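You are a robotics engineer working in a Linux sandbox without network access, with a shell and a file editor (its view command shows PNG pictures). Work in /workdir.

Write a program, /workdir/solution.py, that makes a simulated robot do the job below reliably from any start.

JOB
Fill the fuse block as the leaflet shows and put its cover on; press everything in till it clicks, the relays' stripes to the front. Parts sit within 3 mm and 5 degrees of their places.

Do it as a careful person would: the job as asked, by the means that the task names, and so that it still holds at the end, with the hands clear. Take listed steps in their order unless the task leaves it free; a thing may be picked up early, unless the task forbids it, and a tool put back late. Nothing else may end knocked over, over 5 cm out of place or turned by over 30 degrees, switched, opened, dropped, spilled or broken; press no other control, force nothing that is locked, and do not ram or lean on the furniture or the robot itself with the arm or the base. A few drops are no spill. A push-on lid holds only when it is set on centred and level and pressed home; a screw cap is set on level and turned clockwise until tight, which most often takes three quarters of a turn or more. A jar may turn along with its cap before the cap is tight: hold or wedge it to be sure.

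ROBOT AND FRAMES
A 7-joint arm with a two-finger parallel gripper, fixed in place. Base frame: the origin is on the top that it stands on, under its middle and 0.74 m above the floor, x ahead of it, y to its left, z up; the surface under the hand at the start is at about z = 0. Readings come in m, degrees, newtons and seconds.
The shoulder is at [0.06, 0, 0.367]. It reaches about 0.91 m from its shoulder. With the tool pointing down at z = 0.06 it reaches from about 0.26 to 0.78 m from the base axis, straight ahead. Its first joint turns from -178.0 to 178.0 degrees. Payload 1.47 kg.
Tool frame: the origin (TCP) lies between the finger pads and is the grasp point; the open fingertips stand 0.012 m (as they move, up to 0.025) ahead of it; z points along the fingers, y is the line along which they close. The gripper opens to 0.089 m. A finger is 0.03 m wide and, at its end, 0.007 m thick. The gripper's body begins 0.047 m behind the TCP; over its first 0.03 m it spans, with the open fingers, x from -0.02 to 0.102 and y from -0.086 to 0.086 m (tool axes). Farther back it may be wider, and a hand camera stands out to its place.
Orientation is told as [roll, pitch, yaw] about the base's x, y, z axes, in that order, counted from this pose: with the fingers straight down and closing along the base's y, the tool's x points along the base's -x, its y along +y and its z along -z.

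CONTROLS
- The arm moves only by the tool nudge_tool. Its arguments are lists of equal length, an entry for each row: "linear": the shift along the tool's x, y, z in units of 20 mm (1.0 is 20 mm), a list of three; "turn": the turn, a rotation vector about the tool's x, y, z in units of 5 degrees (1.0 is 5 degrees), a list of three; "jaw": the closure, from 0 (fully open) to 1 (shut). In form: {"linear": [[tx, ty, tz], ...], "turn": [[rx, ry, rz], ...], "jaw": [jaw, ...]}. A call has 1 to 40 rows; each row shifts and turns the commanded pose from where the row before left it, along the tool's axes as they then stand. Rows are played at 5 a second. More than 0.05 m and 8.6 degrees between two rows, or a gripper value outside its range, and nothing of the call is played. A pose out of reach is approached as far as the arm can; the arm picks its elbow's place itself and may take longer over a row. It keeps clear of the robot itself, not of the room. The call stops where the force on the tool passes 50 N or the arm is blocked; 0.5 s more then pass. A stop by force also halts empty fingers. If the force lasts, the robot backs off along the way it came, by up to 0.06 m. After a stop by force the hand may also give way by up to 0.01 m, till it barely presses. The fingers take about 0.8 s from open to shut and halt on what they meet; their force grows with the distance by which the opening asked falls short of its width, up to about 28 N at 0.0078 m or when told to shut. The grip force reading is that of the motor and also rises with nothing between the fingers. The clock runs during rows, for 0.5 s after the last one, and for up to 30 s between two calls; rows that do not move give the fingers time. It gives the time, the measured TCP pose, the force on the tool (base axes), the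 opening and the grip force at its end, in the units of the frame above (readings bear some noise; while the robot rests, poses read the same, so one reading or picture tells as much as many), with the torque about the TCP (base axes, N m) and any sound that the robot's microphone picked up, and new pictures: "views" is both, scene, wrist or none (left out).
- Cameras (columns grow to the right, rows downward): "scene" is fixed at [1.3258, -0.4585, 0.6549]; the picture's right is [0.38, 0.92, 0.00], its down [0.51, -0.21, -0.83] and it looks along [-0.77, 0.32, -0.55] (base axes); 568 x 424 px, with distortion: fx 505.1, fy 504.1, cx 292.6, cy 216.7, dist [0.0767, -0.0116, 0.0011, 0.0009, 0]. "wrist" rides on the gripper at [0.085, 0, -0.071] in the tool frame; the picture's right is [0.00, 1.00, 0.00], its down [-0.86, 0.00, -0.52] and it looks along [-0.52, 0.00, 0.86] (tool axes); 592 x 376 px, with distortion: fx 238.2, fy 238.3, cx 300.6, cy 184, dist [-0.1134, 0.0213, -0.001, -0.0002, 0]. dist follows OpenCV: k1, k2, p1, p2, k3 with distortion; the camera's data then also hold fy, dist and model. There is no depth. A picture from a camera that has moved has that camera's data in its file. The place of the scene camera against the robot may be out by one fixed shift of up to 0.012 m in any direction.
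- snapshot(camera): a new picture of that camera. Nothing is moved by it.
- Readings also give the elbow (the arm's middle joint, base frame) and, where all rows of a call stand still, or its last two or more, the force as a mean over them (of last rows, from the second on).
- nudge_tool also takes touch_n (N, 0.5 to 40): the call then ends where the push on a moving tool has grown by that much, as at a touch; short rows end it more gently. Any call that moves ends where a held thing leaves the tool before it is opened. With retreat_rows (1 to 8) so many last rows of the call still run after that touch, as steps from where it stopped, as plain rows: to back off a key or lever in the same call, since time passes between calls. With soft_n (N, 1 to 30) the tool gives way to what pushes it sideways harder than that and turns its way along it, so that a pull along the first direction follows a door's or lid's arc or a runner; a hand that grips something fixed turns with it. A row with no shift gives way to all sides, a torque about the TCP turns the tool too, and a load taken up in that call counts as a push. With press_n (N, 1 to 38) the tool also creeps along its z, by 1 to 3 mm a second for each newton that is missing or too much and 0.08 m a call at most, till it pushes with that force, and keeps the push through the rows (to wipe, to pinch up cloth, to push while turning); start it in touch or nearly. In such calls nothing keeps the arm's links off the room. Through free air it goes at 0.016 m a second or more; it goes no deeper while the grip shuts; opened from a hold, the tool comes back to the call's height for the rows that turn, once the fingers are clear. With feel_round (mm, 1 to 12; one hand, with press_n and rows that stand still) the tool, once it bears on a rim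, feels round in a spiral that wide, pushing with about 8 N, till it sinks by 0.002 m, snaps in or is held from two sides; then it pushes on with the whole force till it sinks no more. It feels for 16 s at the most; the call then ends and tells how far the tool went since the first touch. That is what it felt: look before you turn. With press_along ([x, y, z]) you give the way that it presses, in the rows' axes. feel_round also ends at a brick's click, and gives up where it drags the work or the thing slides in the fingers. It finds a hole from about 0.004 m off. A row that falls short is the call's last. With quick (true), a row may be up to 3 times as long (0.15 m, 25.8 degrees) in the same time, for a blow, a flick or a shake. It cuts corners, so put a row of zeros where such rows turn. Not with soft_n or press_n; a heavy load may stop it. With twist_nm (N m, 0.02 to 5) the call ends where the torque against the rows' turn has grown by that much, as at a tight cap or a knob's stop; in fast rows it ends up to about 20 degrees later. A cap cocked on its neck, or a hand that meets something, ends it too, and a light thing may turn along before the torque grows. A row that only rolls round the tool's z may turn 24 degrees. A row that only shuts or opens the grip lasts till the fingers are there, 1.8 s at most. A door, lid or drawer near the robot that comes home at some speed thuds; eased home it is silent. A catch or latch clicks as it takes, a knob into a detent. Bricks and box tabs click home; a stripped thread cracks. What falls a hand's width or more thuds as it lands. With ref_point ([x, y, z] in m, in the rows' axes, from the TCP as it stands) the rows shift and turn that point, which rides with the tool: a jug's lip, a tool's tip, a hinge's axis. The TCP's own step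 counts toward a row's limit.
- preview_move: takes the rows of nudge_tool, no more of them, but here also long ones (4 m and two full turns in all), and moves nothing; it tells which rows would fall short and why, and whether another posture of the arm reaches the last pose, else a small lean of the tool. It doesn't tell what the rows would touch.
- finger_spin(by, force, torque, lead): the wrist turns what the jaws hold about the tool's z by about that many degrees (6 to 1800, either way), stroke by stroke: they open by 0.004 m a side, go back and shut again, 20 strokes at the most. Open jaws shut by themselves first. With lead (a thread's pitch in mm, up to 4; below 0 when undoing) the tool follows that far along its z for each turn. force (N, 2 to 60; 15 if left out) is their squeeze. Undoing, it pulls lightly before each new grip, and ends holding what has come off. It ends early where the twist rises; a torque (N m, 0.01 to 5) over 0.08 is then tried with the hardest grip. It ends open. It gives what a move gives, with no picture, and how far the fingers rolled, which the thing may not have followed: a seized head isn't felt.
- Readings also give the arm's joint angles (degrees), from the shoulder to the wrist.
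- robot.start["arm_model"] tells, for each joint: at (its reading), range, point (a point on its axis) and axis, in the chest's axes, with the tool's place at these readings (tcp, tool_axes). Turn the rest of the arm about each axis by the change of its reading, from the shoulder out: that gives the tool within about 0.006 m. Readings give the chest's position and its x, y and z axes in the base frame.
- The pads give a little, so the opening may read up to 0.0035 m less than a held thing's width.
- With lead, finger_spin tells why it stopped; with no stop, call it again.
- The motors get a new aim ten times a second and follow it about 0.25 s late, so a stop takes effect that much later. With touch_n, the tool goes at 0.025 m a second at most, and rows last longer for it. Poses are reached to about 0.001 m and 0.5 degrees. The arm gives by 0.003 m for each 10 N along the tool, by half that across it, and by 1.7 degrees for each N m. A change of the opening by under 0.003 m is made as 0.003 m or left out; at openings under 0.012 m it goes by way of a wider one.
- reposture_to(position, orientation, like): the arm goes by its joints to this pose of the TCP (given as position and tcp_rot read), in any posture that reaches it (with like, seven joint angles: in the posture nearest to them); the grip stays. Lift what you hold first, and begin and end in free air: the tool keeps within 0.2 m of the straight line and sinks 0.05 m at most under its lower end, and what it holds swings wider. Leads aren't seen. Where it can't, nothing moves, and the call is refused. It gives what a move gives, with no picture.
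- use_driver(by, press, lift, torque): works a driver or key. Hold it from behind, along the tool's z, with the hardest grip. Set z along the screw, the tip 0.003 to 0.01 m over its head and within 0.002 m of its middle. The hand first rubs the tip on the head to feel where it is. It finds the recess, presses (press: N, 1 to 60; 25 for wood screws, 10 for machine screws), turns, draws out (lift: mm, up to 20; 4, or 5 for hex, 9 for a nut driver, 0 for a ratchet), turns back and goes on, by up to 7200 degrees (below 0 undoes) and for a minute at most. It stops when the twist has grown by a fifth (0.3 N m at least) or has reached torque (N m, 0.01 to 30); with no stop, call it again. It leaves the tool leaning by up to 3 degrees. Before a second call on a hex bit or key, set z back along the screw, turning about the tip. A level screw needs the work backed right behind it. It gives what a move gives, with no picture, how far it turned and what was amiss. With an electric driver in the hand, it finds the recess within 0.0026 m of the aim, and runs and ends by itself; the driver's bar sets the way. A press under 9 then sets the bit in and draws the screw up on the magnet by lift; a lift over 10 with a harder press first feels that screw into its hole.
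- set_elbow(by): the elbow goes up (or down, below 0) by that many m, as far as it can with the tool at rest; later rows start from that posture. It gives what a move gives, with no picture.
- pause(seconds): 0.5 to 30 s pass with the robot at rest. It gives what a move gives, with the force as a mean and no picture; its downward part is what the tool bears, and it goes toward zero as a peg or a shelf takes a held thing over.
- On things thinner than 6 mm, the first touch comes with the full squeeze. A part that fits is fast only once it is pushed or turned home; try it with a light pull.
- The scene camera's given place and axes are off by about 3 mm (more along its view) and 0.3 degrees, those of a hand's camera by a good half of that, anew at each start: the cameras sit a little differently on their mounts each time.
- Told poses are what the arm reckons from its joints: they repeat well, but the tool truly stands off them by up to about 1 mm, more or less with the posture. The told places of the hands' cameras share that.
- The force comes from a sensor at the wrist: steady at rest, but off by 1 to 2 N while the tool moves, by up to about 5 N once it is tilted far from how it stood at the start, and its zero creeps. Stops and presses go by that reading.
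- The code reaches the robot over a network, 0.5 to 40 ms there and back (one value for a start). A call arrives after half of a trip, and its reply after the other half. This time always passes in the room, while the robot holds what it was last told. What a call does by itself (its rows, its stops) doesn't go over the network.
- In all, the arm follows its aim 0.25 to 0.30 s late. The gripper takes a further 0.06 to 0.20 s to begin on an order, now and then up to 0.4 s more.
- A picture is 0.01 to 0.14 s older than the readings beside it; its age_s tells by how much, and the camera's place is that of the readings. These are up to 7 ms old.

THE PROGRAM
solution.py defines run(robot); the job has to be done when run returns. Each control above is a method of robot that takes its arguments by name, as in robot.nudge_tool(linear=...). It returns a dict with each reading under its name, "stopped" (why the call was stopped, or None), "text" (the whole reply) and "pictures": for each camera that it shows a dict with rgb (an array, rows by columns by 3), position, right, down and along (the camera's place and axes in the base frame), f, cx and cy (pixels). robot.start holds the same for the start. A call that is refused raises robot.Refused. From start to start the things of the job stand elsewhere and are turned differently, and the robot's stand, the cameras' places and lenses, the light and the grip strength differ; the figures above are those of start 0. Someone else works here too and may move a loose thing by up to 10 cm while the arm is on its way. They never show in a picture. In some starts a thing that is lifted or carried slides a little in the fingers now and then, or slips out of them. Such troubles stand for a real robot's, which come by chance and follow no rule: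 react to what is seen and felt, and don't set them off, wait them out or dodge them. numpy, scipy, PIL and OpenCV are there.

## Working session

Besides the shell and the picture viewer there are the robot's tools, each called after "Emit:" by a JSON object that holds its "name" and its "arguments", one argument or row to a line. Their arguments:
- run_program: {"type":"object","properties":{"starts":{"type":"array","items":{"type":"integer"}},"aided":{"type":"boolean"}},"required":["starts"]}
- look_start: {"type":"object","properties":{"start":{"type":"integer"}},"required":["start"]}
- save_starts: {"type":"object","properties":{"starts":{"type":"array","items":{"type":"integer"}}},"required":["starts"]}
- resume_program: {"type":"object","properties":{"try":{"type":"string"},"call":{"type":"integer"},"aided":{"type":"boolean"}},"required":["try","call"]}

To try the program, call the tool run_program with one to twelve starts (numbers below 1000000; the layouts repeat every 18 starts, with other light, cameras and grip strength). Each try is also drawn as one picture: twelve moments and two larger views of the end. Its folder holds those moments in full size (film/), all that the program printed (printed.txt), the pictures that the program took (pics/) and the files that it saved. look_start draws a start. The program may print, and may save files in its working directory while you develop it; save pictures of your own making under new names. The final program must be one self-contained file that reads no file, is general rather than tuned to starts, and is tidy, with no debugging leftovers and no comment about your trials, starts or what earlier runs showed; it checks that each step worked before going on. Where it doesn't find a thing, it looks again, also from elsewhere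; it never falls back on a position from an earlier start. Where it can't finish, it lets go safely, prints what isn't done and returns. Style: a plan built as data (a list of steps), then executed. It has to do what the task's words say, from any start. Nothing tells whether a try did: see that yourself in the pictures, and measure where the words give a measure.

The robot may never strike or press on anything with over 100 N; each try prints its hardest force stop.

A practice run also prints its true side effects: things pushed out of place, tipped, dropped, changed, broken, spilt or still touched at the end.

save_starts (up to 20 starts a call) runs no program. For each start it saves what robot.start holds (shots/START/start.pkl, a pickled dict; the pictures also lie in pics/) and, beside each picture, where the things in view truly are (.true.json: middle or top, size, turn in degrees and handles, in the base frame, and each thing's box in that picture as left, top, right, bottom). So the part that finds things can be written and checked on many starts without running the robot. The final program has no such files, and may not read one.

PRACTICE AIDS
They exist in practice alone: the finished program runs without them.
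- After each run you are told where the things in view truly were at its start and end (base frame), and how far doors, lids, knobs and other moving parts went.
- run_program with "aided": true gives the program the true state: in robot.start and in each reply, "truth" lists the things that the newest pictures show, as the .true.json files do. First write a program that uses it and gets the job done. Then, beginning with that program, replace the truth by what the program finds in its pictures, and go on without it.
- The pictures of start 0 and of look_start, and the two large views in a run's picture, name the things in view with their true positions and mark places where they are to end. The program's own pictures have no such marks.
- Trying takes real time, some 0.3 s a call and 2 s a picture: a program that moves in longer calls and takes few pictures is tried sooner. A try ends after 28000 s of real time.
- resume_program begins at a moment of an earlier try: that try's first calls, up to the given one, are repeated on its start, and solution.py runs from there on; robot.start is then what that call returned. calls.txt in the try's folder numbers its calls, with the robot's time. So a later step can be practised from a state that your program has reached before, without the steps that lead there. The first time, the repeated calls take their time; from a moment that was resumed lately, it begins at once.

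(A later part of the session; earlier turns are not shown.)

```bash
cd /workdir && cat src/3_planner.py src/4_arm.py
```

```text
# ---------------------------------------------------------------- planning

CARRY_Z = 78.0
EASY_RADIUS = 430.0


@dataclass(eq=False)
class Grasp:
    tool: np.ndarray
    width: float
    cost: float


@dataclass(eq=False)
class Reach:
    """A tool pose, and the pose in free air from which it is approached in a straight line."""
    pose: np.ndarray
    hover: np.ndarray
    joints: np.ndarray
    opening: float
    cost: float


@dataclass(eq=False)
class Transfer:
    grasp: Grasp
    pick: Reach
    put: Reach
    goal: np.ndarray
    cost: float = 0.0
    final: bool = False


def grasps(kind, up, widths, leans, offsets, heights):
    """Grasps of a resting part, as tool poses in its frame, with the best first.

    widths maps each closing axis to a cost. A positive lean puts the camera low. The fingertips' leading corner
    stands by the offset ahead of the part's middle, and by the height over the underside of its body.
    """
    found = []
    for (axis, axis_cost), sign, (lean, lean_cost), offset, height in itertools.product(
            widths.items(), (1, -1), leans.items(), offsets, heights):
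        across = sign * np.eye(3)[axis]
        ahead = np.cross(across, up)
        axes = np.column_stack([ahead, across, up]) @ tool_axes(0, lean)
        span = np.ptp(np.vstack([box.corners() for box in kind.boxes(np.eye(4))[:2 if axis == 2 else 1]])[:, axis])
        middle = (kind.half[axis] - span / 2) * np.eye(3)[axis]
        tip = tip_z(span)
        lead, low = (axes @ (15 * share, 0, tip) for share in (np.clip(lean / 30, -1, 1), np.sign(lean)))
        place = (middle + ahead * (offset * (np.sign(lean) or 1) - lead @ ahead)
                 + up * (height - kind.half @ np.abs(up) - low @ up))
        cost = axis_cost + lean_cost + 0.1 * (offsets.index(offset) + heights.index(height))
        found.append(Grasp(frame(place, axes), span, cost))
    return sorted(found, key=lambda grasp: grasp.cost)


def either_way(costs):
    return {sign * lean: cost for lean, cost in costs.items() for sign in (1, -1)}


def toward_pins(found):
    return [grasp for grasp in found if grasp.tool[2, 2] < 0]


UPRIGHT_LEANS = either_way({0: 0, 15: 0.6, 30: 1.5})
STROKE_ATTITUDES = [(twist, lean) for twist in (0, 90, 180, 270) for lean in (0, 30, -30)]
LIFTING_LEANS = either_way({0: 0, 20: 0.2, 35: 0.4, 50: 0.6})
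# Grasps with which a part may be stood up or plugged in, and grasps that only serve to move it.
FIRM_GRASPS = {
    (FUSE, 'lying'): toward_pins(grasps(FUSE, Y, {0: 0}, {-55: 0, -48: 0.5, -62: 0.5}, (-4, -7), (1.2,))),
    (FUSE, 'standing'): grasps(FUSE, Z, {1: 0, 0: 0.5}, UPRIGHT_LEANS, (0,), (10,)),
    (RELAY, 'lying'): toward_pins(grasps(RELAY, Y, {0: 0}, {-50: 0, -58: 0.3, -42: 0.5, 40: 1}, (-3, -7), (4, 9))),
    (RELAY, 'standing'): grasps(RELAY, Z, {0: 0, 1: 0.1}, UPRIGHT_LEANS, (0,), (8,)),
    (RELAY, 'inverted'): grasps(RELAY, -Z, {0: 0, 1: 0}, {-50: 0}, (-3,), (4,)),
    (COVER, 'standing'): grasps(COVER, Z, {0: 0, 1: 0.5}, UPRIGHT_LEANS, (0,), (2.5,)),
}
LOOSE_GRASPS = {
    (FUSE, 'lying'): grasps(FUSE, Y, {0: 0, 2: 0.8}, LIFTING_LEANS, (0, 6, -6, 13, -13), (1.2, 3)),
    (RELAY, 'lying'): grasps(RELAY, Y, {0: 0, 2: 1.5}, LIFTING_LEANS, (0, 7, -7, 14, -14), (6, 14)),
}


def tips_on(point, heading, lean):
    """The tool's pose with the lowest edge of the shut fingertips on a point."""
    axes = tool_axes(heading, lean)
    return frame(point - axes @ (15 * np.sign(lean), 0, tip_z(0)), axes)


def join_trees(outward, inward, free):
    """Grows two lists of routes through joint space till two of them meet, and gives the whole route or None."""
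    random, a, b = np.random.default_rng(0), outward[-1][-1], inward[-1][-1]
    high = [np.array([joints[0], -10, 0, 105, 0, 60, joints[6]]) for joints in (a, b)]
    aims = [a, (high[0] + high[1]) / 2, *high]
    aims += [a + (b - a) * random.uniform(-0.1, 1.1, 7) + spread * random.normal((0, -15, 0, -10, 0, 0, 0), 20)
             for spread in np.linspace(0.3, 2, 500)]

    def nearest(routes, joints):
        return min(routes, key=lambda route: ((route[-1] - joints) ** 2).sum())

    for aim, (growing, other) in itertools.product(aims, ((outward, inward), (inward, outward))):
        route = nearest(growing, aim)
        way = np.clip(aim, JOINT_LOW, JOINT_HIGH) - route[-1]
        steps = (route[-1] + way * min(share, 1) for share in (1, 40 / (np.abs(way).max() + 1), 12 / (np.abs(way).max() + 1)))
        step = next((joints for joints in steps if free(route[-1], joints)), None)
        if step is not None:
            growing.append(route + [step])
            if free(step, nearest(other, step)[-1]):
                whole = growing[-1] + nearest(other, step)[::-1]
                return whole if growing is outward else whole[::-1]
    return None


class Planner:
    """Finds postures, grasps and paths that keep clear of everything that is known."""

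    def __init__(self, world, part=None, margin=2.0, shunned=()):
        self.world, self.part, self.margin, self.shunned = world, part, margin, shunned
        self.things = Obstacles(world.boxes(without=part))
        self.everything = Obstacles(world.boxes(without=part) + [TABLE])
        self.room = Obstacles([box for box in world.boxes() if box is not STAND[2]] + [TABLE])
        self.overhang, self.column = Obstacles(STAND[:1]), Obstacles(STAND[2:3])
        self.known = {}

    def arm_gap(self, joints):
        links, pose = forward(joints)
        limb, wrist = arm_balls(links)
        palm = carry(pose, PALM)
        own = np.linalg.norm(palm[:, None, :3] - limb[:, :3], axis=2) - palm[:, 3:] - 45
        shoulder = np.linalg.norm(palm[:, :3] - SHOULDER, axis=1) - palm[:, 3] - 95
        return min(self.room.gap(np.vstack([limb, wrist])), self.column.gap(np.vstack([limb[2:], wrist])) + 15,
                   own.min(), shoulder.min(), *(np.abs(joints - barred).max() - 8 for barred in self.world.barred))

    def posture(self, pose, near=None):
        """The best collision-free joints for a pose; with near, only those close to these joints."""
        joints = postures(pose)
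        if near is None:
            costs = awkwardness(joints)
        else:
            joints = joints[np.abs(joints - near).max(1) < 32]
            costs = ((joints - near) ** 2).sum(1)
        for i in np.argsort(costs)[:60:4]:
            if self.arm_gap(joints[i]) > 4:
                return joints[i]
        return None

    def reach(self, pose, opening, held=None, margin=1.5):
        """How to bring the hand to a pose, or None. held: balls of what it carries, in the tool frame."""
        hand = hand_balls(opening)
        placed = carry(pose, hand)
        if (placed[:, 2] - placed[:, 3]).min() < -0.5 or self.things.gap(placed) < margin:
            return None
        load = hand if held is None else np.vstack([hand, held])
        rise = max(40.0, CARRY_Z - apply(pose, load[:, :3])[:, 2].min())
        backward = [(-70 * pose[:3, 2], 0.5)] if held is None and -pose[2, 2] > 0.5 else []
        for way, cost in [(Z * rise, 0), (Z * rise / 2, 0.5)] + backward:
            hover = moved(pose, way)
            swept = np.vstack([carry(moved(pose, way * share), hand) for share in np.linspace(0.1, 1, 7)])
            if self.things.gap(swept) < margin or self.things.gap(carry(hover, load)) < 4:
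                continue
            joints = self.posture(pose)
            if joints is None or awkwardness(joints) > 3:
                return None
            above = self.posture(hover, near=joints)
            if above is not None:
                return Reach(pose, hover, above, opening, cost + float(awkwardness(joints)))
        return None

    def liftable(self, pose):
        """Whether nothing hangs over the part at a pose."""
        key = pose.tobytes()
            shell = balls_of(np.vstack([box.shell(20) for box in self.part.kind.boxes(pose)]))
            self.known[key] = min(self.overhang.gap(shell + (0, 0, rise, 0)) for rise in range(0, 101, 20)) > 2

    def pick(self, pose, grasp):
        if pose is self.part.pose and grasp in self.shunned or not self.liftable(pose):
            return None
        for spare, cost in ((13, 0), (7, 0.7)):
            found = self.reach(pose @ grasp.tool, grasp.width + spare, margin=self.margin)
            if found:
                found.cost += cost
                return found
        return None

    def load(self, grasp):
        boxes = self.part.kind.boxes(inverse(grasp.tool))
        return balls_of(np.vstack([box.shell(max(box.half) * 0.7) for box in boxes]))

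    def put(self, goal, grasp, spare):
        key = goal.tobytes(), grasp
            self.known[key] = self.reach(goal @ grasp.tool, grasp.width + spare, self.load(grasp), margin=1.0)

    def best_transfer(self, pose, choices, goals, spare):
        """The cheapest way to bring the part from a pose to one of the goals (pose, onward cost) in one grasp."""
        best, least = None, np.inf
        for grasp in choices if goals else ():
            if grasp.cost + min(onward for _, onward in goals) >= least - 0.8:
                break
            key = pose.tobytes(), grasp, 'pick'
                self.known[key] = self.pick(pose, grasp)
            pick = self.known[key]
            for goal, onward in goals if pick else ():
                put = self.put(goal, grasp, spare)
                if put and grasp.cost + pick.cost + put.cost + onward < least:
                    least = grasp.cost + pick.cost + put.cost + onward
                    best = Transfer(grasp, pick, put, goal, least)
        return best

    def open_spots(self):
        """A few free places on the table that the arm reaches with ease."""
        spots = apply(self.world.bench, grid(range(-400, 401, 20), range(-300, 121, 20), (12,)))
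        needed = 125 if self.part.kind is COVER else 45
        room = self.things.gaps(balls_of(spots), needed + 60)
        distance = np.linalg.norm(spots[:, :2] - SHOULDER[:2], axis=1)
        merit = (room - 0.6 * np.maximum(np.abs(distance - EASY_RADIUS) - 50, 0)
                 - 0.08 * np.linalg.norm(spots - self.world.bench[:3, 3], axis=1))
        chosen = []
        for i in np.argsort(-merit):
            if room[i] > needed and all(np.linalg.norm(spots[i] - other) > 90 for other in chosen):
                chosen.append(spots[i])
                if len(chosen) == 3:
                    break
        return chosen

    def stops(self):
        """Groups of poses in which the part can be set down to be gripped anew."""
        kind, spots = self.part.kind, self.open_spots()
        rests = {FUSE: [LYING], RELAY: [np.eye(3), LYING], COVER: [np.eye(3)]}[kind]
        groups = [[frame((*spot[:2], kind.resting_z(rest)), rot(2, yaw) @ rest) for yaw in range(0, 360, 30)]
                  for rest in rests for spot in spots]
        if kind is FUSE:
            groups += [[self.world.holder @ level(x, y, HOLDER_Z + FUSE.half[2], turn) for turn in FUSE.turns]
                       for x, y in HOLDER_SLOTS]
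        return [group for group in groups if all(apart(group[0], pose) > 15 for pose in self.world.blocked[-4:])]

    def route(self, socket):
        """The first transfer of the shortest chain of transfers that ends in the socket, or None."""
        kind, stops, results = self.part.kind, self.stops(), {}
        seats = [(moved(seat, Z * 5), 0.0) for seat in self.world.seats(socket)]

        def search(pose, depth):
            key = pose.tobytes(), depth
            if key not in results:
                results[key] = via_stop(pose, depth) if depth else direct(pose)
            return results[key]

        def direct(pose):
            if kind is RELAY and rest_of(pose) != 'standing':
                return None
            found = self.best_transfer(pose, FIRM_GRASPS.get((kind, rest_of(pose)), []), seats, 4)
            if found:
                found.final = True
            return found

        def via_stop(pose, depth):
            rest, best = rest_of(pose), None
            rolls = (0, 90, 180, 270) if rest == 'inverted' else (0,)
            for rank, group in enumerate(stops):
                if best and (best.cost < 4 or rank >= 3):
                    break
                goals = [(goal @ level(0, 0, 0, roll), search(goal, depth - 1).cost)
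                         for goal in group if search(goal, depth - 1) for roll in rolls]
                choices = rest_of(group[0]) == rest and LOOSE_GRASPS.get((kind, rest))
                found = self.best_transfer(pose, choices or FIRM_GRASPS.get((kind, rest), []), goals, 10)
                if found and (best is None or found.cost < best.cost):
                    best = found
            return best

        if self.can_pick(self.part.pose):
            for depth in range(self.part.leaning, 4):
                found = search(self.part.pose, depth)
                if found:
                    return found
        return None

    def can_pick(self, pose):
        return any(self.pick(pose, grasp) for table in (FIRM_GRASPS, LOOSE_GRASPS)
                   for grasp in table.get((self.part.kind, rest_of(pose)), []))

    def lay_down(self, grasp):
        """How to put the part that is held on the table, or None."""
        for group in self.stops():
            rolls = (0, 90, 180, 270) if self.part.kind is RELAY else self.part.kind.turns
            puts = [(self.put(goal @ level(0, 0, 0, roll), grasp, 10), goal @ level(0, 0, 0, roll))
                    for goal in group for roll in rolls]
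            puts = [entry for entry in puts if entry[0]]
            if puts:
                return Transfer(grasp, None, *min(puts, key=lambda entry: entry[0].cost))
        return None

    def touches(self, point, leans, now):
        """Ways to bring the shut fingertips onto a point from above, with the best first."""
        for lean in leans:
            found = []
            for heading, angle in itertools.product(range(0, 360, 30), {lean, -lean}):
                found.append(self.reach(tips_on(point, heading, angle), 0))
            yield from sorted(filter(None, found), key=lambda reach: reach.cost + np.abs(reach.joints - now).max() / 90)

    def drag(self, now):
        """How to slide the part with the fingertips to where it can be gripped: (reach, shift), or None."""
        part, shell = self.part, self.part.shell()
        walls = Obstacles([box for box in self.world.boxes(without=part) if box.half != TABS.half])
        least = min(walls.gap(shell) - 1, 6)
        ways = []
        for length, heading in itertools.product((60, 100, 140) if part.kind is COVER else (15, 30, 45, 70), range(0, 360, 15)):
            way = rot(2, heading) @ (length, 0, 0)
            gaps = [walls.gap(shell + (*way * share, 0)) for share in np.linspace(0.1, 1, 10)]
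            if min(gaps) >= least and gaps[-1] > 5:
                unhandy = abs(np.linalg.norm((part.place + way - SHOULDER)[:2]) - EASY_RADIUS) * (part.kind is COVER)
                ways.append((gaps[-1] - 0.2 * length - 0.5 * unhandy, way))
        for _, way in sorted(ways, key=lambda entry: -entry[0])[:24]:
            if not self.can_pick(moved(part.pose, way)):
                continue
            point = part.place + Z * (part.kind.half @ np.abs(part.pose[2, :3].round()))
            if part.kind is COVER:
                point = part.place - Z * part.kind.half[2] + 45 * way / np.linalg.norm(way)
            for reach in self.touches(point, (0, 20, 35, 50), now):
                if self.can_follow(reach, way):
                    return reach, way
        return None

    def stroke(self, points, tried):
        """How to push what lies at the points onto open table with the shut fingertips: (reach, shift), or None.

        tried: the directions of earlier strokes.
        """
        bench, middle, hand = self.world.bench, points.mean(0), hand_balls(0)
        on_block = middle[2] > DECK_Z
        heights = np.arange(34, 57, 2.5) if on_block else (13, 4)[len(tried) % 2] + np.arange(0, 10, 3)
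        choices = []
        for turn in range(0, 360, 90 if on_block else 45):
            axes = bench[:3, :3] @ rot(2, turn)
            low, high = ((points - middle) @ axes).min(0), ((points - middle) @ axes).max(0)
            edge = (BLOCK[0].at(bench).corners() - middle) @ axes[:, 0]
            end = edge.max() + 5 if on_block else low[0] + 15
            course = points + np.linspace(10, end - low[0] + 20, 12)[:, None, None] * axes[:, 0] - Z * 6
            jam = (self.things.gaps(balls_of(course.reshape(-1, 3))).reshape(12, -1) < 0).any(0).mean()
            toll = 3 * jam + end / 150 + 1.2 * sum(way @ axes[:, 0] > 0.8 * np.linalg.norm(way) for way in tried)
            stray = Obstacles([slab((low[0], high[0]), (low[1], high[1]), (-20, 12)).at(frame(middle, axes))])
            for (twist, lean), back, side, height in itertools.product(
                    STROKE_ATTITUDES, (40, 30, 20, 12), np.arange(low[1] - 3, high[1] + 3, 2.5), heights):
                start = middle * (1, 1, 0) + axes @ (low[0] - back, side, height)
                cost = toll + (height - heights[0]) / 10 + abs(side) / 15 + abs(lean) / 100 - back / 60 - 0.2 * (twist % 180 > 0)
                choices.append((cost, start, heading_of(axes[:, 0]) + twist, lean, axes[:, 0] * (end - low[0] + back), stray))
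        for _, start, heading, lean, way, stray in sorted(choices, key=lambda choice: choice[0]):
            pose = tips_on(start, heading, lean)
            balls = carry(pose, hand)
            shares = np.linspace(0, 1, 2 + int(np.linalg.norm(way) / 6))
            if stray.gap(balls) < 2 or any(self.things.gap(balls + (*way * share, 0)) < 1.2 for share in shares):
                continue
            reach = self.reach(pose, 0, margin=1.2)
            if reach and self.can_follow(reach, way):
                return reach, way
        return None

    def can_follow(self, reach, way):
        """Whether the arm can go on from a reach along a way, and draw back there."""
        joints = reach.joints
        for pose in [moved(reach.pose, way * share) for share in np.linspace(0, 1, 6)] + [moved(reach.hover, way)]:
            joints = self.posture(pose, near=joints)
            if joints is None or self.things.gap(carry(pose, hand_balls(0))) < 1.2:
                return False
        return True

    def path(self, start, goal, load):
        """Joint waypoints from start to goal for the hand and what it holds (load: balls in the tool frame)."""
        def state(joints):
            pose = forward(joints)[1]
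            balls = carry(pose, load)
            gap = min(self.arm_gap(joints) + 8, self.everything.gap(balls))
            return pose, np.array([gap, (balls[:, 2] - balls[:, 3]).min()])

        ends = [state(start), state(goal)]

        def free(a, b):
            count = 2 + int(max(np.abs(b - a).max() / 3, apart(forward(a)[1], forward(b)[1]) / 12))
            for joints in np.random.default_rng(0).permutation(np.linspace(a, b, count)):
                pose, have = state(joints)
                need = np.min([(14, CARRY_Z - 10)] + [had - 3 + 0.25 * apart(pose, end) for end, had in ends], axis=0)
                if (have < need).any():
                    return False
            return True

        def raised(joints, pose):
            higher = (self.posture(moved(pose, Z * rise), near=joints) for rise in (130, 60))
            return next((other for other in higher if other is not None and free(joints, other)), joints)

        if free(start, goal):
            return self.short_swings(start, goal)
        route = join_trees([[start], [start, raised(start, ends[0][0])]], [[goal], [goal, raised(goal, ends[1][0])]], free)
        if route is None:
            return None
        waypoints, here = [], 0
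        while here < len(route) - 1:
            there = next(i for i in range(len(route) - 1, here, -1) if i == here + 1 or free(route[here], route[i]))
            waypoints += self.short_swings(route[here], route[there])
            here = there
        return waypoints

    def short_swings(self, a, b):
        """Splits a joint move into pieces in which the tool neither sags nor swings out far."""
        places = np.array([forward(joints)[1][:3, 3] for joints in np.linspace(a, b, 9)])
        line = np.linspace(places[0], places[-1], 9)
        if np.linalg.norm(places - line, axis=1).max() < 140 and places[:, 2].min() > line[:, 2].min() - 25:
            return [b]
        return self.short_swings(a, (a + b) / 2) + self.short_swings((a + b) / 2, b)

    def viewpoints(self, target, distance, mount, now, headings=range(0, 360, 30), slants=(0, 15, 30, 45)):
        """Joints from which the hand's camera sees a point, with the best first."""
        found, hand = [], hand_balls(FULL_OPENING)
        for heading, slant in itertools.product(headings, slants):
            axes = tool_axes(heading, slant - 23)
            sight = tool_axes(heading, slant)[:, 2]
            pose = frame(target - sight * distance - axes @ mount[:3, 3], axes)
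            balls = carry(pose, hand)
            pose = moved(pose, sight / sight[2] * max(0, CARRY_Z - (balls[:, 2] - balls[:, 3]).min()))
            line = balls_of(np.linspace(target - 45 * sight, (pose @ mount)[:3, 3], 12))
            if self.everything.gap(carry(pose, hand)) < 16 or self.things.gap(line) < 10:
                continue
            joints = postures(pose)
            if len(joints):
                costs = awkwardness(joints) + np.abs(joints - now).max(1) / 150 + (slant - slants[0]) / 15
                found.append((costs.min(), heading, slant, pose))
        for _, _, _, pose in sorted(found, key=lambda entry: entry[:3]):
            joints = self.posture(pose)
            if joints is not None:
                yield joints


# ---------------------------------------------------------------- the robot's controls

def camera_pose(shot):
    left, _, right = np.linalg.svd(np.column_stack([shot['right'], shot['down'], shot['along']]))
    return frame(np.array(shot['position']) * 1000, left @ right)


class Arm:
    """The robot's calls in millimetres and poses. aim is the commanded pose, pose the measured one."""

    def __init__(self, robot):
        self.robot, self.opening, self.clicks = robot, FULL_OPENING, 0
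        self.read(robot.start)
        self.aim = self.pose
        self.told_mount = inverse(self.pose) @ camera_pose(robot.start['pictures']['wrist'])
        self.mount = self.told_mount

    def read(self, reply):
        axes = Rotation.from_euler('xyz', reply['tcp_rot'], degrees=True).as_matrix() @ FINGERS_DOWN
        self.pose = frame(np.array(reply['position']) * 1000, axes)
        self.joints = np.array(reply['joint angles'])
        self.force = np.array(reply['ft_force'])
        self.width = reply['gripper_width'] * 1000
        self.stopped = reply.get('stopped')
        self.clicks += any(word in str(reply.get('heard')) for word in ('snap', 'click'))

    def rows(self, linear, turn, **options):
        jaw = [float(np.clip(1 - self.opening / FULL_OPENING, 0, 1))] * len(linear)
        try:
            self.read(self.robot.nudge_tool(linear=(np.array(linear) / 20).tolist(), turn=(np.array(turn) / 5).tolist(),
                                            jaw=jaw, **options))
        except self.robot.Refused as refusal:
            raise Trouble(f'a move was refused: {refusal}') from refusal

    def move(self, target, step=20.0, touch=None):
        """Goes straight to a pose, with touch (N) only as far as a contact, and tells whether it stopped short."""
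        shift, turn = target[:3, 3] - self.aim[:3, 3], turn_between(self.aim, target)
        count = int(max(np.ceil(max(np.linalg.norm(shift) / step, np.linalg.norm(turn) / 6)), 1))
        if count > 39:
            halfway = moved(nudged(self.aim, np.r_[0, 0, 0, turn / 2]), shift / 2)
            return self.move(halfway, step, touch) or self.move(target, step, touch)
        linear = [shift @ nudged(self.aim, np.r_[0, 0, 0, turn * i / count])[:3, :3] / count for i in range(count)]
        self.rows(linear + [np.zeros(3)], [turn / count] * count + [np.zeros(3)], **({'touch_n': touch} if touch else {}))
        short = bool(self.stopped) or apart(self.pose, target) > 3.5 + np.linalg.norm(self.force) / 2
        self.aim = frame(self.pose[:3, 3], target[:3, :3]) if short else target
        return short

    def shift(self, by, **options):
        return self.move(moved(self.aim, by), **options)

    def wipe(self, by, force):
        """Goes slowly sideways while it presses down with a force."""
        count, axes = int(np.clip(np.linalg.norm(by) / 3, 1, 37)), self.aim[:3, :3]
        linear = [np.zeros(3)] * 2 + [by @ axes / count] * count + [np.zeros(3)]
        self.rows(linear, np.zeros((len(linear), 3)), press_n=force, press_along=(-Z @ axes).tolist())
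        self.aim = frame(self.pose[:3, 3], axes)

    def settle(self, target):
        """Takes out what the arm falls short of a pose sideways."""
        error = (target[:3, 3] - self.pose[:3, 3]) * (1, 1, 0)
        if 0.45 < np.linalg.norm(error) < 4:
            self.shift(error)

    def swing(self, joints):
        """Goes by the joints to a posture, and tells whether it got there."""
        target = forward(joints)[1]
        angles = Rotation.from_matrix(target[:3, :3] @ FINGERS_DOWN).as_euler('xyz', degrees=True)
        try:
            self.read(self.robot.reposture_to(position=(target[:3, 3] / 1000).tolist(), orientation=angles.tolist(),
                                              like=joints.tolist()))
        except self.robot.Refused:
            return False
        arrived = not self.stopped and apart(self.pose, target) < 5
        self.aim = target if arrived else self.pose
        return arrived

    def grip(self, opening):
        """Drives the fingers to an opening; 0 squeezes."""
        if opening != self.opening:
            self.opening = opening
            self.rows(np.zeros((2, 3)), np.zeros((2, 3)))

    def picture(self):
        shot = self.robot.snapshot(camera='wrist')['pictures']['wrist']
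        tool = frame(self.pose[:3, 3], camera_pose(shot)[:3, :3] @ self.told_mount[:3, :3].T)
        return Picture(shot, tool @ self.mount, tool, self.width)
```

```bash
cd /workdir && cat src/7_worker.py dev/hook.py dev/t2.py dev/t3.py
```

```text
# ---------------------------------------------------------------- looking

SURVEY = [(330, 0), (60, 0), (-230, 40), (-130, -140)]
WIDER_SURVEY = [(150, -200), (-330, -120), (-280, 190), (0, 140), (250, 180), (420, -150), (-100, -280), (480, 80)]


class Looker:
    """Moves the hand through free air and finds out where things are."""

    def __init__(self, robot):
        self.robot, self.arm, self.world = robot, Arm(robot), World()
        self.held, self.grasp = None, None
        self.pictures, self.layout = [], {}

    def swing(self, joints):
        """Goes to a posture, in smaller pieces where the robot refuses. A posture that it keeps refusing is barred."""
        if self.arm.swing(joints):
            return True
        if self.arm.stopped:
            raise Trouble(f'the arm was stopped: {self.arm.stopped}')
        if np.abs(joints - self.arm.joints).max() < 15:
            self.world.barred.append(joints)
            return False
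        return self.swing((self.arm.joints + joints) / 2) and self.swing(joints)

    def travel(self, joints):
        for _ in range(4):
            planner = Planner(self.world, self.held)
            load = hand_balls(max(self.arm.opening, self.arm.width))
            if self.held:
                load = np.vstack([load, planner.load(self.grasp)])
            route = planner.path(self.arm.joints, joints, load)
            if route is None:
                break
            if all(self.swing(waypoint) for waypoint in route):
                return
        self.world.barred.append(joints)
        raise Trouble('the arm found no way')

    def view(self, target, distance, **options):
        """A picture of a point from about that distance, or None where there is no such view."""
        views = Planner(self.world).viewpoints(target, distance, self.arm.mount, self.arm.joints, **options)
        for joints in itertools.islice(views, 4):
            try:
                self.travel(joints)
            except Trouble:
                continue
            self.arm.grip(FULL_OPENING)
            return self.arm.picture()
        return None

    def look_at(self, target, distance, **options):
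        picture = self.view(target, distance, **options)
        if picture:
            observe(self.world, picture)
        return picture

    def on_bench(self, x, y, z=0.0):
        return apply(self.world.bench, (x, y, z))

    def overviews(self):
        """Pictures that may show the block: those at hand first, then some from high places round the robot."""
        scene = self.robot.start['pictures']['scene']
        yield Picture(scene, camera_pose(scene))
        yield self.arm.picture()
        for bearing in (0, 50, -50, 100, -100):
            self.world.bench = None
            yield self.view(rot(2, bearing) @ (450, 0, 330), 200)

    def find_block(self):
        self.arm.shift(Z * max(0.0, 370 - self.arm.pose[2, 3]), step=30)
        for overview in filter(None, self.overviews()):
            score, self.world.bench = rough_bench(overview)
            if score > 0.35 and self.measure_block():
                return
        raise Trouble('the block was not found')

    def measure_block(self):
        """Fits the block and the camera's mount to close pictures taken from different sides."""
        picture = self.view(self.on_bench(-40, -20), 340)
        score, bench = rough_bench(picture) if picture else (0, None)
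        if score < 0.35:
            return False
        self.world.bench, self.pictures = bench, [picture]
        first = heading_of(-picture.tool[:3, 0])
        for x, y, turn in ((-110, 10, 0), (0, 0, 90), (20, 0, 180), (-60, 0, 270), (0, 0, 45), (0, 0, 225)):
            picture = self.view(self.on_bench(x, y, DECK_Z), 170, headings=first + turn + np.array([0, 25, -25]), slants=(0, 15))
            self.pictures += [picture] if picture else []
            if len(self.pictures) >= 4 and self.adjust():
                return True
        return False

    def adjust(self):
        """Fits the block and the camera's mount to all pictures so far, and tells whether they agree."""
        bench, holder, mount, agreeing = calibrate(self.pictures, self.world.bench, self.arm.told_mount)
        if agreeing >= 40:
            self.world.bench, self.world.holder, self.arm.mount = bench, holder, mount
            self.pictures = [picture.remounted(mount) for picture in self.pictures]
        return agreeing >= 40

    def read_leaflet(self):
        fan = heading_of(self.world.bench[:, 1]) + np.array([0, 30, -30, 60, -60])
        for x in (30, -140, 200, -50, 110):
            picture = self.view(self.on_bench(x, 130, 90), 260, headings=fan, slants=(30, 45, 15))
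            self.pictures += [picture] if picture else []
            score, leaflet = locate_leaflet(self.pictures, self.world.bench)
            if score < 0.9:
                continue
            self.world.leaflet = leaflet
            panel = leaflet @ SHEET_PLANE @ PLAN_VIEW
            for slants in ((45, 30), (30, 15)):
                picture = self.view(panel[:3, 3] + panel[:3, 2] * 20, 190, headings=fan, slants=slants)
                reading = picture and read_plan_view(picture, leaflet)
                if reading:
                    self.world.white, self.layout = reading
                    return
            self.world.leaflet = None
        raise Trouble('the leaflet could not be read')

    def survey(self):
        self.pictures += filter(None, [self.view(self.on_bench(x, y), 340) for x, y in SURVEY])
        self.adjust()
        for picture in self.pictures:
            observe(self.world, picture)

    def inspect(self, part):
        """Measures a part from close by, and tells whether it is there."""
        pictures, options = [], {}
        for _ in range(3):
            picture = self.look_at(part.place, 260 if part.kind is COVER else 190, **options)
            if part not in self.world.parts:
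                return False
            if picture:
                pictures.append(picture)
                if measure(self.world, pictures, part) and convincing(picture, part.colour, part.pose):
                    return True
                options = {'headings': heading_of(-picture.tool[:3, 0]) + np.array([90, -90, 60, -60, 120, -120, 180]),
                           'slants': (25, 15, 35)}
                if len(pictures) > 1 and sum(convincing(seen, part.colour, part.pose) for seen in pictures) > 1:
                    return True
        if any(convincing(seen, part.colour, part.pose) for seen in pictures):
            return True
        self.world.parts.remove(part)
        return False

    def find(self, colour, near):
        """A loose part of a colour, freshly measured, or None. It is sought round a place first, then everywhere."""
        for target in [None, near] + [self.on_bench(x, y) for x, y in SURVEY + WIDER_SURVEY + SURVEY[::-1]]:
            if target is not None:
                self.look_at(target * (1, 1, 0), 300)
            for _ in range(4):
                loose = [part for part in self.world.parts if part.colour == colour and not part.seated]
                part = min(loose, default=None, key=lambda part: np.linalg.norm(part.place - near) + 300 / part.sightings ** 2)
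                if part is None:
                    break
                near = part.place
                if self.inspect(part):
                    return part
        return None




# ======== development hook (not part of the final program)
import pickle as _pickle, time as _time, builtins as _b, traceback as _tb
_OUT = open('out.txt', 'w')
_LOG, _PICS = [], []
np.set_printoptions(precision=1, suppress=True, linewidth=200)
def log(*a): _b.print('#%d' % len(_LOG), *a, file=_OUT, flush=True)
class _Spy:
    def __init__(s, robot): s._r, s.start, s.Refused, s.truth = robot, robot.start, robot.Refused, robot.start.get('truth')
    def __getattr__(s, name):
        def call(**k):
            try: r = getattr(s._r, name)(**k)
            except s.Refused as e:
                _LOG.append((name, k, None)); log('REFUSED', name, str(e)[:200]); raise
            if r.get('truth'): s.truth = r['truth']
            _LOG.append((name, k, {a: ({n: {x: y for x, y in p.items() if x != 'rgb'} for n, p in b.items()} if a == 'pictures' else b) for a, b in r.items() if a != 'text'}))
            if name == 'reposture_to':
                dq = np.abs(np.array(r['joint angles']) - k['like']).max()
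                if dq > 20 or r['stopped']: log('swing off', dq, r['stopped'], np.array(k['like']), r['joint angles'])
            elif r.get('heard') and 'snap' not in str(r['heard']): log('heard', r['heard'])
            return r
        return call
_picture = Arm.picture
def _pic(s):
    p = _picture(s); p.n = len(_LOG)
    _PICS.append(dict(n=len(_LOG), tool=p.tool, mount=s.mount, told=s.told_mount, opening=p.opening, shot=_LOG[-1][2]['pictures']['wrist'], truth=_LOG[-1][2].get('truth'),
                      png=cv2.imencode('.png', p.rgb.astype(np.uint8)[..., ::-1])[1], tag=getattr(s, 'tag', '')))
    return p
Arm.picture = _pic
_calibrate = calibrate
def calibrate(*a):
    r = _calibrate(*a); e = inverse(a[2]) @ r[2]; h = inverse(r[0]) @ r[1]
    log('calib', len(a[0]), 'bench', r[0][:3, 3].round(2).tolist(), round(heading_of(r[0][:, 0]), 2), 'holder', h[:2, 3], 'mount', e[:3, 3], turn_between(a[2], r[2]).round(2).tolist(), 'agree', r[3])
    return r
def _dump(w):
    _pickle.dump(dict(log=_LOG, pics=_PICS, bench=w.world.bench, holder=w.world.holder, leaflet=w.world.leaflet, white=w.world.white, mount=w.arm.mount), open('log.pkl', 'wb'))

def _wrap(cls, name, fmt=None):
    f = getattr(cls, name)
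    def g(s, *a, **k):
        old = getattr(s.arm, 'tag', ''); s.arm.tag = name
        try: r = f(s, *a, **k)
        finally: s.arm.tag = old
        if fmt: log(name, fmt(s, r, *a))
        return r
    setattr(cls, name, g)
def _b3(s, pose): return apply(inverse(s.world.bench), pose[:3, 3])
def _terr(s, part):
    mid = apply(part.pose, (0, 0, {FUSE: -6.35, RELAY: -5.5, COVER: -20.5}[part.kind]))
    T = [np.array(t['centre']) * 1e3 for t in s.robot.truth or [] if part.kind.name in t['name']]
    return min((mid - c for c in T), key=np.linalg.norm) if T else ''
def _now(): return next(e[2]['t'] for e in _LOG[::-1] if e[2] and 't' in e[2])
_wrap(Looker, 'read_leaflet', lambda s, r: (_b3(s, s.world.leaflet), ''.join(c[:2] for c in s.layout.values()), _now()))
_wrap(Looker, 'survey', lambda s, r: ' '.join('%s%d' % (p.colour, p.sightings) for p in s.world.parts))
_wrap(Looker, 'inspect', lambda s, r, p: '%s %s %s %s%s err %s' % (r, p.colour, rest_of(p.pose), _b3(s, p.pose), ' LEAN' * p.leaning, _terr(s, p)))
_wrap(Worker, 'pick', lambda s, r, p, t: 'w%.0f/%.1f lean %.0f final %s goal %s d %s' % (t.grasp.width, s.arm.width, np.degrees(np.arcsin(-t.pick.pose[2, 0])), t.final, rest_of(t.goal), s.grasp.tool[:3, 3] - t.grasp.tool[:3, 3]))
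for _n in ('stands_in', 'set_down', 'press_home', 'plug_in', 'recover'): _wrap(Worker, _n, (lambda s, r, *a: r) if _n == 'stands_in' else None)
_wrap(Worker, 'sink', lambda s, r, seat, f: '%d %s' % (f, (inverse(seat) @ s.held_pose())[:3, 3] if f == 4 else round(r, 1)))
_wrap(Worker, 'find_stray', lambda s, r, c, t: None if r is None else '%s %s %s' % (c, apply(inverse(s.world.bench), r).min(0), apply(inverse(s.world.bench), r).max(0)))
_wrap(Worker, 'free_stray')
_stroke = Planner.stroke
def _sk(s, pts, tried):
    r = _stroke(s, pts, tried); B = inverse(s.world.bench)
    log('stroke', r and '%s z%s y%s way %s' % (apply(B @ r[0].pose, (0, 0, tip_z(0))), B[:3, :3] @ r[0].pose[:3, 2], B[:3, :3] @ r[0].pose[:3, 1], B[:3, :3] @ r[1]))
    return r
Planner.stroke = _sk
_wrap(Worker, 'drag', lambda s, r, p, m: _b3(s, p.pose))
_wrap(Worker, 'fit', lambda s, r, k: '%s DONE t=%.0f' % (k.name, _now()))
_st = still_there
def still_there(picture, colour, pose):
    r = _st(picture, colour, pose); _PICS[-1].update(expected=pose, colour=colour)
    log('  there', r, 'clar %.2f' % clarity(picture, KIND_OF[colour], pose), 'share %.2f' % (colour_share(picture, colour, pose[None])[0] if colour in picture.shares else -1))
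    return r
_shift = Arm.shift
def _sh(s, by, **k):
    f0 = s.force; r = _shift(s, by, **k); tag = getattr(s, 'tag', '')
    if tag == 'set_down' and k.get('touch'): log('  down', r, 'z %.1f' % _W[0].held_pose()[2, 3], 'F', s.force - f0)
    if tag == 'free_stray' and k.get('touch'): log('  swept', 'STOPPED' * r, apply(inverse(_W[0].world.bench), s.pose[:3, 3]), 'F', s.force - f0)
    if tag == 'press_home': _PR.append('%.1f/%.0f%s' % (s.pose[2, 3] - tip_z(0), s.force[2], '*' * bool(_LOG[-1][2].get('heard'))))
    if tag == 'press_home' and k.get('touch') == 2.5: log('  press', ' '.join(_PR)); _PR.clear()
    return r
Arm.shift = _sh; _PR = []; _W = []
_STATES = {}
_adv = Worker.advance
def _a(s, socket, part, margin):
    _STATES[len(_LOG)] = _pickle.dumps((socket.name, s.world, {k.name: v for k, v in s.layout.items()}, s.arm.mount, s.arm.told_mount, s.arm.opening, s.near) if 0 else
        (socket.name, [(p.colour, p.pose, p.range, p.sightings, p.leaning, p.seated) for p in s.world.parts], {k.name: v for k, v in s.layout.items()}, s.arm.opening, s.near))
    return _adv(s, socket, part, margin)
Worker.advance = _a
_init = Looker.__init__
def _i(s, robot): _init(s, robot); _W.append(s)
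Looker.__init__ = _i
_run = run
def run(robot):
    try: _run(_Spy(robot))
    except Exception: log(_tb.format_exc())
    _pickle.dump([(p.colour, p.pose, p.seated) for p in _W[0].world.parts], open('parts.pkl', 'wb'))
    _pickle.dump(_STATES, open('states.pkl', 'wb'))
    _dump(_W[0]); log('END', _now())
print = lambda *a: log('PRINT', *a)

# ======== drops each part once over the block
_rng = np.random.default_rng(int(abs(_time.time() * 1000)) % 100000); _dropped = set(); _now_socket = [None]
_adv2 = Worker.advance
def _a2(s, socket, part, margin):
    _now_socket[0] = socket; return _adv2(s, socket, part, margin)
Worker.advance = _a2
_pick2 = Worker.pick
def _p2(s, part, t):
    _pick2(s, part, t)
    k = _now_socket[0]
    if k in _dropped: return
    P = Planner(s.world, part); load = np.vstack([hand_balls(s.arm.width), P.load(s.grasp)])
    for i in range(40):
        axes = rot(2, _rng.uniform(-40, 40)) @ (t.pick if _rng.random() < .6 else t.put).pose[:3, :3]
        pose = frame(s.on_bench(_rng.uniform(-85, 85), _rng.uniform(-60, 60), 100), axes)
        b = carry(pose, load); pose = moved(pose, Z * (_rng.uniform(70, 110) - (b[:, 2] - b[:, 3]).min()))
        j = P.posture(pose)
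        if j is not None and awkwardness(j) < 2 and P.everything.gap(carry(pose, load)) > 15: break
    else: return
    s.travel(j); _dropped.add(k)
    s.arm.grip(s.arm.width + 10); s.arm.grip(0)
    log('DROP', part.name, _b3(s, s.held_pose()))
    raise Trouble('test drop')
Worker.pick = _p2
```

```bash
cd /workdir && cat src/5_picture.py
```

```text
# ---------------------------------------------------------------- pictures

class Picture:
    """A picture with its camera. tool and opening are given for the hand's camera."""

    def __init__(self, shot, pose, tool=None, opening=None):
        self.shot, self.pose, self.tool, self.opening = shot, pose, tool, opening
        self.rgb = np.array(shot['rgb'], np.float32)
        self.focal = np.array([shot['f'], shot.get('fy', shot['f'])])
        self.centre = np.array([shot['cx'], shot['cy']])
        self.lens = np.array(shot.get('dist', np.zeros(5)), float)
        rows, columns = (np.arange(0.5, size, 2) for size in self.rgb.shape[:2])
        self.rays = np.float32(self.ray(np.dstack(np.meshgrid(columns, rows)))).transpose(2, 0, 1).copy()
        self.hand = np.zeros(self.rgb.shape[:2], bool) if tool is None else self.hand_mask()
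        self.slopes, self.shares = {}, {}

    @property
    def eye(self):
        return self.pose[:3, 3]

    def remounted(self, mount):
        return Picture(self.shot, self.tool @ mount, self.tool, self.opening)

    def project(self, points, pose=None):
        local = apply(inverse(self.pose if pose is None else pose), points)
        x, y = np.moveaxis(local[..., :2] / np.maximum(local[..., 2:], 1), -1, 0)
        k1, k2, p1, p2, k3 = self.lens
        r = np.minimum(x * x + y * y, 3)
        gain = 1 + r * (k1 + r * (k2 + r * k3))
        x, y = np.clip(x, -20, 20), np.clip(y, -20, 20)
        return np.stack([x * gain + 2 * p1 * x * y + p2 * (r + 2 * x * x),
                         y * gain + 2 * p2 * x * y + p1 * (r + 2 * y * y)], -1) * self.focal + self.centre

    def ray(self, pixels):
        pixels = np.asarray(pixels, float)
        flat = cv2.undistortPointsIter(((pixels - self.centre) / self.focal).reshape(-1, 1, 2), np.eye(3), self.lens,
                                       None, None, (cv2.TERM_CRITERIA_COUNT, 20, 0)).reshape(pixels.shape)
        return np.concatenate([flat, np.ones_like(flat[..., :1])], -1) @ self.pose[:3, :3].T

    def hit(self, pixels, z):
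        """Where the pixels' rays meet the level plane at height z."""
        ray = self.ray(pixels)
        return self.eye + ray * (z - self.eye[2]) / np.minimum(ray[..., 2:], -1e-3)

    def sample(self, points, image=None):
        """The image's values at points in space; NaN outside of the picture and behind the hand."""
        image = np.array(self.rgb if image is None else image, np.float32)
        image[self.hand] = np.nan
        return lookup(image, self.project(points))

    def flatten(self, plane, half, step, image=None):
        """The picture as it lies on the x-y plane of a frame; columns follow x and rows follow y."""
        x, y = np.meshgrid(*(np.arange(-round(h / step), round(h / step) + 1) * step for h in half))
        return self.sample(apply(plane, np.dstack([x, y, 0 * x])), image)

    def gradients(self, sigma):
        """The colour gradients along columns and rows, relative to the local brightness; NaN behind the hand."""
        if sigma not in self.slopes:
            smooth, light = blur(self.rgb, sigma), blur(brightness(self.rgb), 4)[..., None] + 25
            self.slopes[sigma] = [np.where(self.hand[..., None], np.float32('nan'), np.gradient(smooth, axis=axis) / light)
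                                  for axis in (1, 0)]
        return self.slopes[sigma]

    def covered(self, boxes, extra=0.0):
        """The pixels in which the boxes, grown by extra, stand in front of the table."""
        mask = np.zeros(self.rays.shape[1:], bool)
        for box in boxes:
            half = np.float32(np.array(box.half) + box.rounding + extra)[:, None, None]
            eye = np.float32(apply(inverse(box.pose), self.eye))[:, None, None]
            pace = 1 / (np.tensordot(np.float32(box.pose[:3, :3].T), self.rays, 1) + np.float32(1e-9))
            enter, leave = (-eye * pace - half * np.abs(pace)).max(0), (-eye * pace + half * np.abs(pace)).min(0)
            mask |= (enter < leave) & (leave > 0) & (self.eye[2] + enter * self.rays[2] > -1)
        return cv2.resize(np.uint8(mask), self.rgb.shape[1::-1], interpolation=cv2.INTER_NEAREST) > 0

    def hand_mask(self):
        finger = [slab((-15, 15), (0, 7.5), (-16, 0)), slab((-15, 15), (0, 13), (-50, -14)),
                  slab((-15, 15), (-1, 24), (-62, -35)), slab((-12, 12), (-4, 46), (-90, -50))]
        boxes = [slab((-33, 33), (-62, 62), (-120, -48))]
        for turn in (0, 180):
            boxes += [box.at(level(0, 0, 0, turn) @ level(0, self.opening / 2, tip_z(self.opening))) for box in finger]
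        return self.covered([box.at(self.tool) for box in boxes], 0.8)


def lookup(image, pixels):
    rows = pixels.astype(np.float32).reshape(len(pixels), -1, 2)
    values = cv2.remap(image, rows, None, cv2.INTER_LINEAR, borderValue=(np.nan,) * 3)
    return values.reshape(pixels.shape[:-1] + image.shape[2:])


def brightness(rgb):
    return rgb.mean(-1)


def blur(image, sigma):
    return cv2.GaussianBlur(np.asarray(image, np.float32), (0, 0), sigma)


def peak(scores):
    """The highest score and its (column, row), refined between pixels."""
    _, best, _, (column, row) = cv2.minMaxLoc(scores)
    place = np.array([column, row], float)
    for axis, line, i in ((0, scores[row], column), (1, scores[:, column], row)):
        if 0 < i < len(line) - 1:
            place[axis] += (line[i + 1] - line[i - 1]) / (2 * (2 * best - line[i + 1] - line[i - 1]) + 1e-9)
    return best, place


def stencil(patches, half, step, yaw=0.0):
    """An image, laid out as Picture.flatten does it, that is 1 within the rectangles (x, y, width, depth)."""
    x, y = np.meshgrid(*(np.arange(-round(h / step), round(h / step) + 1) * step for h in half))
    x, y, _ = np.moveaxis(np.dstack([x, y, 0 * x]) @ rot(2, yaw), -1, 0)
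    image = np.zeros(x.shape, np.float32)
    for px, py, width, depth in patches:
        inside = np.clip(np.minimum(width / 2 - np.abs(x - px), depth / 2 - np.abs(y - py)) / step + 0.5, 0, 1)
        image = np.maximum(image, inside.astype(np.float32))
    return image


def footprint(box, extra=0.0):
    return (*box.pose[:2, 3], 2 * (box.half[0] + extra), 2 * (box.half[1] + extra))


# ---------------------------------------------------------------- finding the block

def blade_slots(places):
    return [(x + side * 8.28, y, 9.4, 2.2) for x, y in places for side in (-1, 1)]


BLOCK_SLOTS = blade_slots((s.x, s.y) for s in FUSE_SOCKETS) + [
    (s.x + x, s.y + y, width, depth) for s in RELAY_SOCKETS
    for x, y, width, depth in ((-8.55, 0, 2.2, 7.8), (8.55, 0, 2.2, 7.8), (0, 8.55, 7.8, 2.2), (0, -7.6, 2.2, 7.8))]


def rough_bench(picture):
    """The best match for a dark block between two wooden holders: (score up to 1, bench pose)."""
    step, plane, half = 5.0, level(250, 0, 20), (950, 950)
    hue, saturation, value = np.moveaxis(cv2.cvtColor(picture.rgb, cv2.COLOR_RGB2HSV), -1, 0)
    dark = value < 0.45 * np.percentile(value, 75)
    wood = (hue > 14) & (hue < 40) & (saturation > 0.4) & ~dark
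    maps = [np.nan_to_num(picture.flatten(plane, half, step, mask)) for mask in (dark, wood, wood)]
    best = (0.0, None)
    for yaw in range(0, 360, 4):
        scores = []
        for seen, box in zip(maps, (BLOCK[0], FUSE_HOLDER, RELAY_HOLDER)):
            inner, outer = (stencil([footprint(box, extra)], (310, 310), step, yaw) for extra in (0, 25))
            scores.append(cv2.filter2D(seen, -1, inner / inner.sum() - (outer - inner) / (outer - inner).sum()))
        score, place = peak(np.minimum(scores[0], 1.4 * scores[1] + scores[2]) * 0.4 + 0.2 * sum(scores))
        if score > best[0]:
            best = (score, level(*(place * step - half + plane[:2, 3]), 0, yaw))
    return best


def match_pattern(picture, plane, slots, reach=16.0):
    """Lays the whole pattern of slots on the picture: (correlation, corrected plane)."""
    step = 0.5
    half = np.abs(np.array(slots)[:, :2]).max(0).round() + 8
    light = np.log(picture.flatten(plane, half + reach, step, brightness(picture.rgb)) + 10)
    light = np.nan_to_num(light, nan=float(np.nanmin(light)))
    darker = np.minimum(cv2.morphologyEx(blur(light, 1), cv2.MORPH_BLACKHAT, np.ones((11, 11))), 0.7)
    best = (0.0, plane)
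    for yaw in np.arange(-5, 5.1, 0.5):
        score, place = peak(cv2.matchTemplate(darker, blur(stencil(slots, half, step, yaw), 1.2), cv2.TM_CCOEFF_NORMED))
        if score > best[0]:
            best = (score, plane @ level(*(place * step - reach), 0, yaw))
    return best


def match_slots(picture, plane, slots):
    """Rows of (x, y, column, row) for the slots that are plainly seen near where the plane puts them."""
    step, reach, rows, grey = 0.2, 1.6, [], brightness(picture.rgb)
    for x, y, width, depth in slots:
        here, half = plane @ level(x, y), np.array([width, depth]) / 2 + 1.3
        half = np.round(half / step) * step
        sight = picture.eye - here[:3, 3]
        patch = picture.flatten(here, half + reach, step, grey)
        if np.isnan(patch).any() or sight[2] < 0.8 * np.linalg.norm(sight):
            continue
        template = -blur(stencil([(0, 0, width, depth)], half, step), 3)
        score, place = peak(cv2.matchTemplate(patch, template, cv2.TM_CCOEFF_NORMED))
        shift = place * step - reach
        if score > 0.65 and np.abs(shift).max() < reach - step:
            rows.append((x, y, *picture.project(apply(here, (*shift, 0)))))
    return np.array(rows).reshape(-1, 4)


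def calibrate(pictures, bench, mount):
    """Fits the block, the fuse holder and the camera's mount to the slots seen in several pictures.

    Each picture may have been taken a little off its told place. Returns the three poses and the number of
    block slots that agree with them.
    """
    holder = bench @ level(*FUSE_HOLDER.pose[:2, 3])
    patterns = ((bench, DECK_Z, BLOCK_SLOTS), (holder, HOLDER_Z, blade_slots(HOLDER_SLOTS)))
    seen = []
    for (number, picture), (which, (pose, z, slots)) in itertools.product(enumerate(pictures), enumerate(patterns)):
        if np.isfinite(picture.sample(pose[None, :3, 3] + Z * z)).all():
            score, plane = match_pattern(picture, moved(pose, Z * z), slots)
            rows = match_slots(picture, plane, slots) if score > 0.25 else []
            if len(rows) > 3:
                seen.append((number, which, np.column_stack([rows[:, :2], np.full(len(rows), z)]), rows[:, 2:]))

    def unpack(v):
        block = bench @ level(*v[:4])
        return block, block @ level(*FUSE_HOLDER.pose[:2, 3]) @ level(*v[4:6]), nudged(mount, v[6:12])

    def errors(v):
        poses, slack = unpack(v), v[12:].reshape(-1, 3)
        cameras = [moved(picture.tool, shift) @ poses[2] for picture, shift in zip(pictures, slack)]
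        return [pictures[number].project(apply(poses[which], points), cameras[number]) - pixels
                for number, which, points, pixels in seen]

    doubt = np.r_[50, 50, 0.25, 20, 1, 1, [1.5] * 3, [0.15] * 3, [0.5, 0.5, 0.3] * len(pictures)]
    fit = least_squares(lambda v: np.concatenate([e.ravel() for e in errors(v)] + [0.5 * v / doubt]), 0 * doubt,
                        x_scale=doubt, loss='soft_l1', f_scale=0.6)
    agreeing = sum((np.linalg.norm(e, axis=1) < 1.2).sum() for e, entry in zip(errors(fit.x), seen) if entry[1] == 0)
    return (*unpack(fit.x), agreeing)


# ---------------------------------------------------------------- the leaflet

PLAN_VIEW = level(126, 71)
HUES = {'red': 358, 'orange': 24, 'yellow': 48, 'green': 130, 'blue': 222, 'purple': 273}


def locate_leaflet(pictures, bench):
    """Fits the sheet's border, which is whiter than the table: (score up to 1, pose)."""
    foot = [(x, 6, 0, 1) for x in np.linspace(-200, 200, 21)]
    sides = [(-210 * inward, y, inward, 0) for inward in (1, -1) for y in np.linspace(12, 100, 8)]
    border = np.array(foot + sides, float)
    pairs = apply(SHEET_PLANE, [np.column_stack([border[:, :2] + by * border[:, 2:], np.zeros(len(border))]) for by in (4, -4)])
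    blues = [np.log(blur(picture.rgb[..., 2], 0.7) + 20) for picture in pictures]

    def scores(guesses):
        points = apply(bench, np.einsum('mij,snj->msni', rot(2, guesses[:, 2]), pairs) + (guesses * (1, 1, 0))[:, None, None])
        steps = np.array([-np.diff(picture.sample(points, blue), axis=1)[:, 0] for picture, blue in zip(pictures, blues)])
        return np.nansum(np.clip(steps / 0.2, -0.5, 1), axis=(0, 2)) / np.maximum(np.isfinite(steps).sum((0, 2)), len(border) * 0.7)

    best = np.array([30.0, 205.0, 0.0])
    for reach, step in (((210, 90, 14), (30, 3, 1)), ((150, 9, 1.5), (3, 1.5, 0.5)), ((4, 3, 0.6), (1, 0.5, 0.2))):
        guesses = best + grid(*(np.arange(-r, r + s / 2, s) for r, s in zip(reach, step)))
        merit = scores(guesses)
        best = guesses[merit >= merit.max() - 0.003].mean(0) if step[0] == 1 else guesses[merit.argmax()]
    return merit.max(), bench @ level(best[0], best[1], 0, best[2])


def hue_distance(hue, colour):
    return np.abs((hue - HUES[colour] + 180) % 360 - 180)


def read_plan_view(picture, leaflet):
    """Reads the leaflet's view from above: (the paper's colour, the colour for each socket), or None."""
    step, reach, half = 0.5, 20, np.array([62, 47])
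    plane = leaflet @ SHEET_PLANE @ PLAN_VIEW
    dark = np.nan_to_num(picture.flatten(plane, half + reach, step, -brightness(picture.rgb)), nan=-picture.rgb.max())
    score, place, scale = max(((*peak(cv2.matchTemplate(dark, stencil([(0, 0, 182 * scale, 131 * scale)], half, step),
                                                        cv2.TM_CCOEFF_NORMED)), scale)
                               for scale in np.arange(0.5, 0.66, 0.01)), key=lambda match: match[0])
    plane = plane @ level(*(place * step - reach))

    def colour_at(xs, ys):
        return np.median(picture.sample(apply(plane, grid(xs, ys, (0,)) * scale)), axis=0)

    paper = colour_at(range(-80, 81, 10), (-78, 74))
    seen = np.array([colour_at(s.x + np.linspace(-8, 8, 9), s.y + np.linspace(-1, 1, 3) * s.kind.half[1] / 3) for s in SOCKETS])
    if score < 0.6 or np.isnan(seen).any() or np.isnan(paper).any():
        return None
    hue, saturation, value = cv2.cvtColor(np.float32(seen / paper)[None], cv2.COLOR_RGB2HSV)[0].T
    colours = {}
    for socket, h, s, v in zip(SOCKETS, hue, saturation, value):
        choices = [colour for colour in HUES if KIND_OF[colour] is socket.kind]
        plain = socket.kind is RELAY and s < 0.2
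        colours[socket] = ('grey' if v > 0.35 else 'black') if plain else min(choices, key=lambda c: hue_distance(h, c))
    return paper / paper.mean(), colours
```

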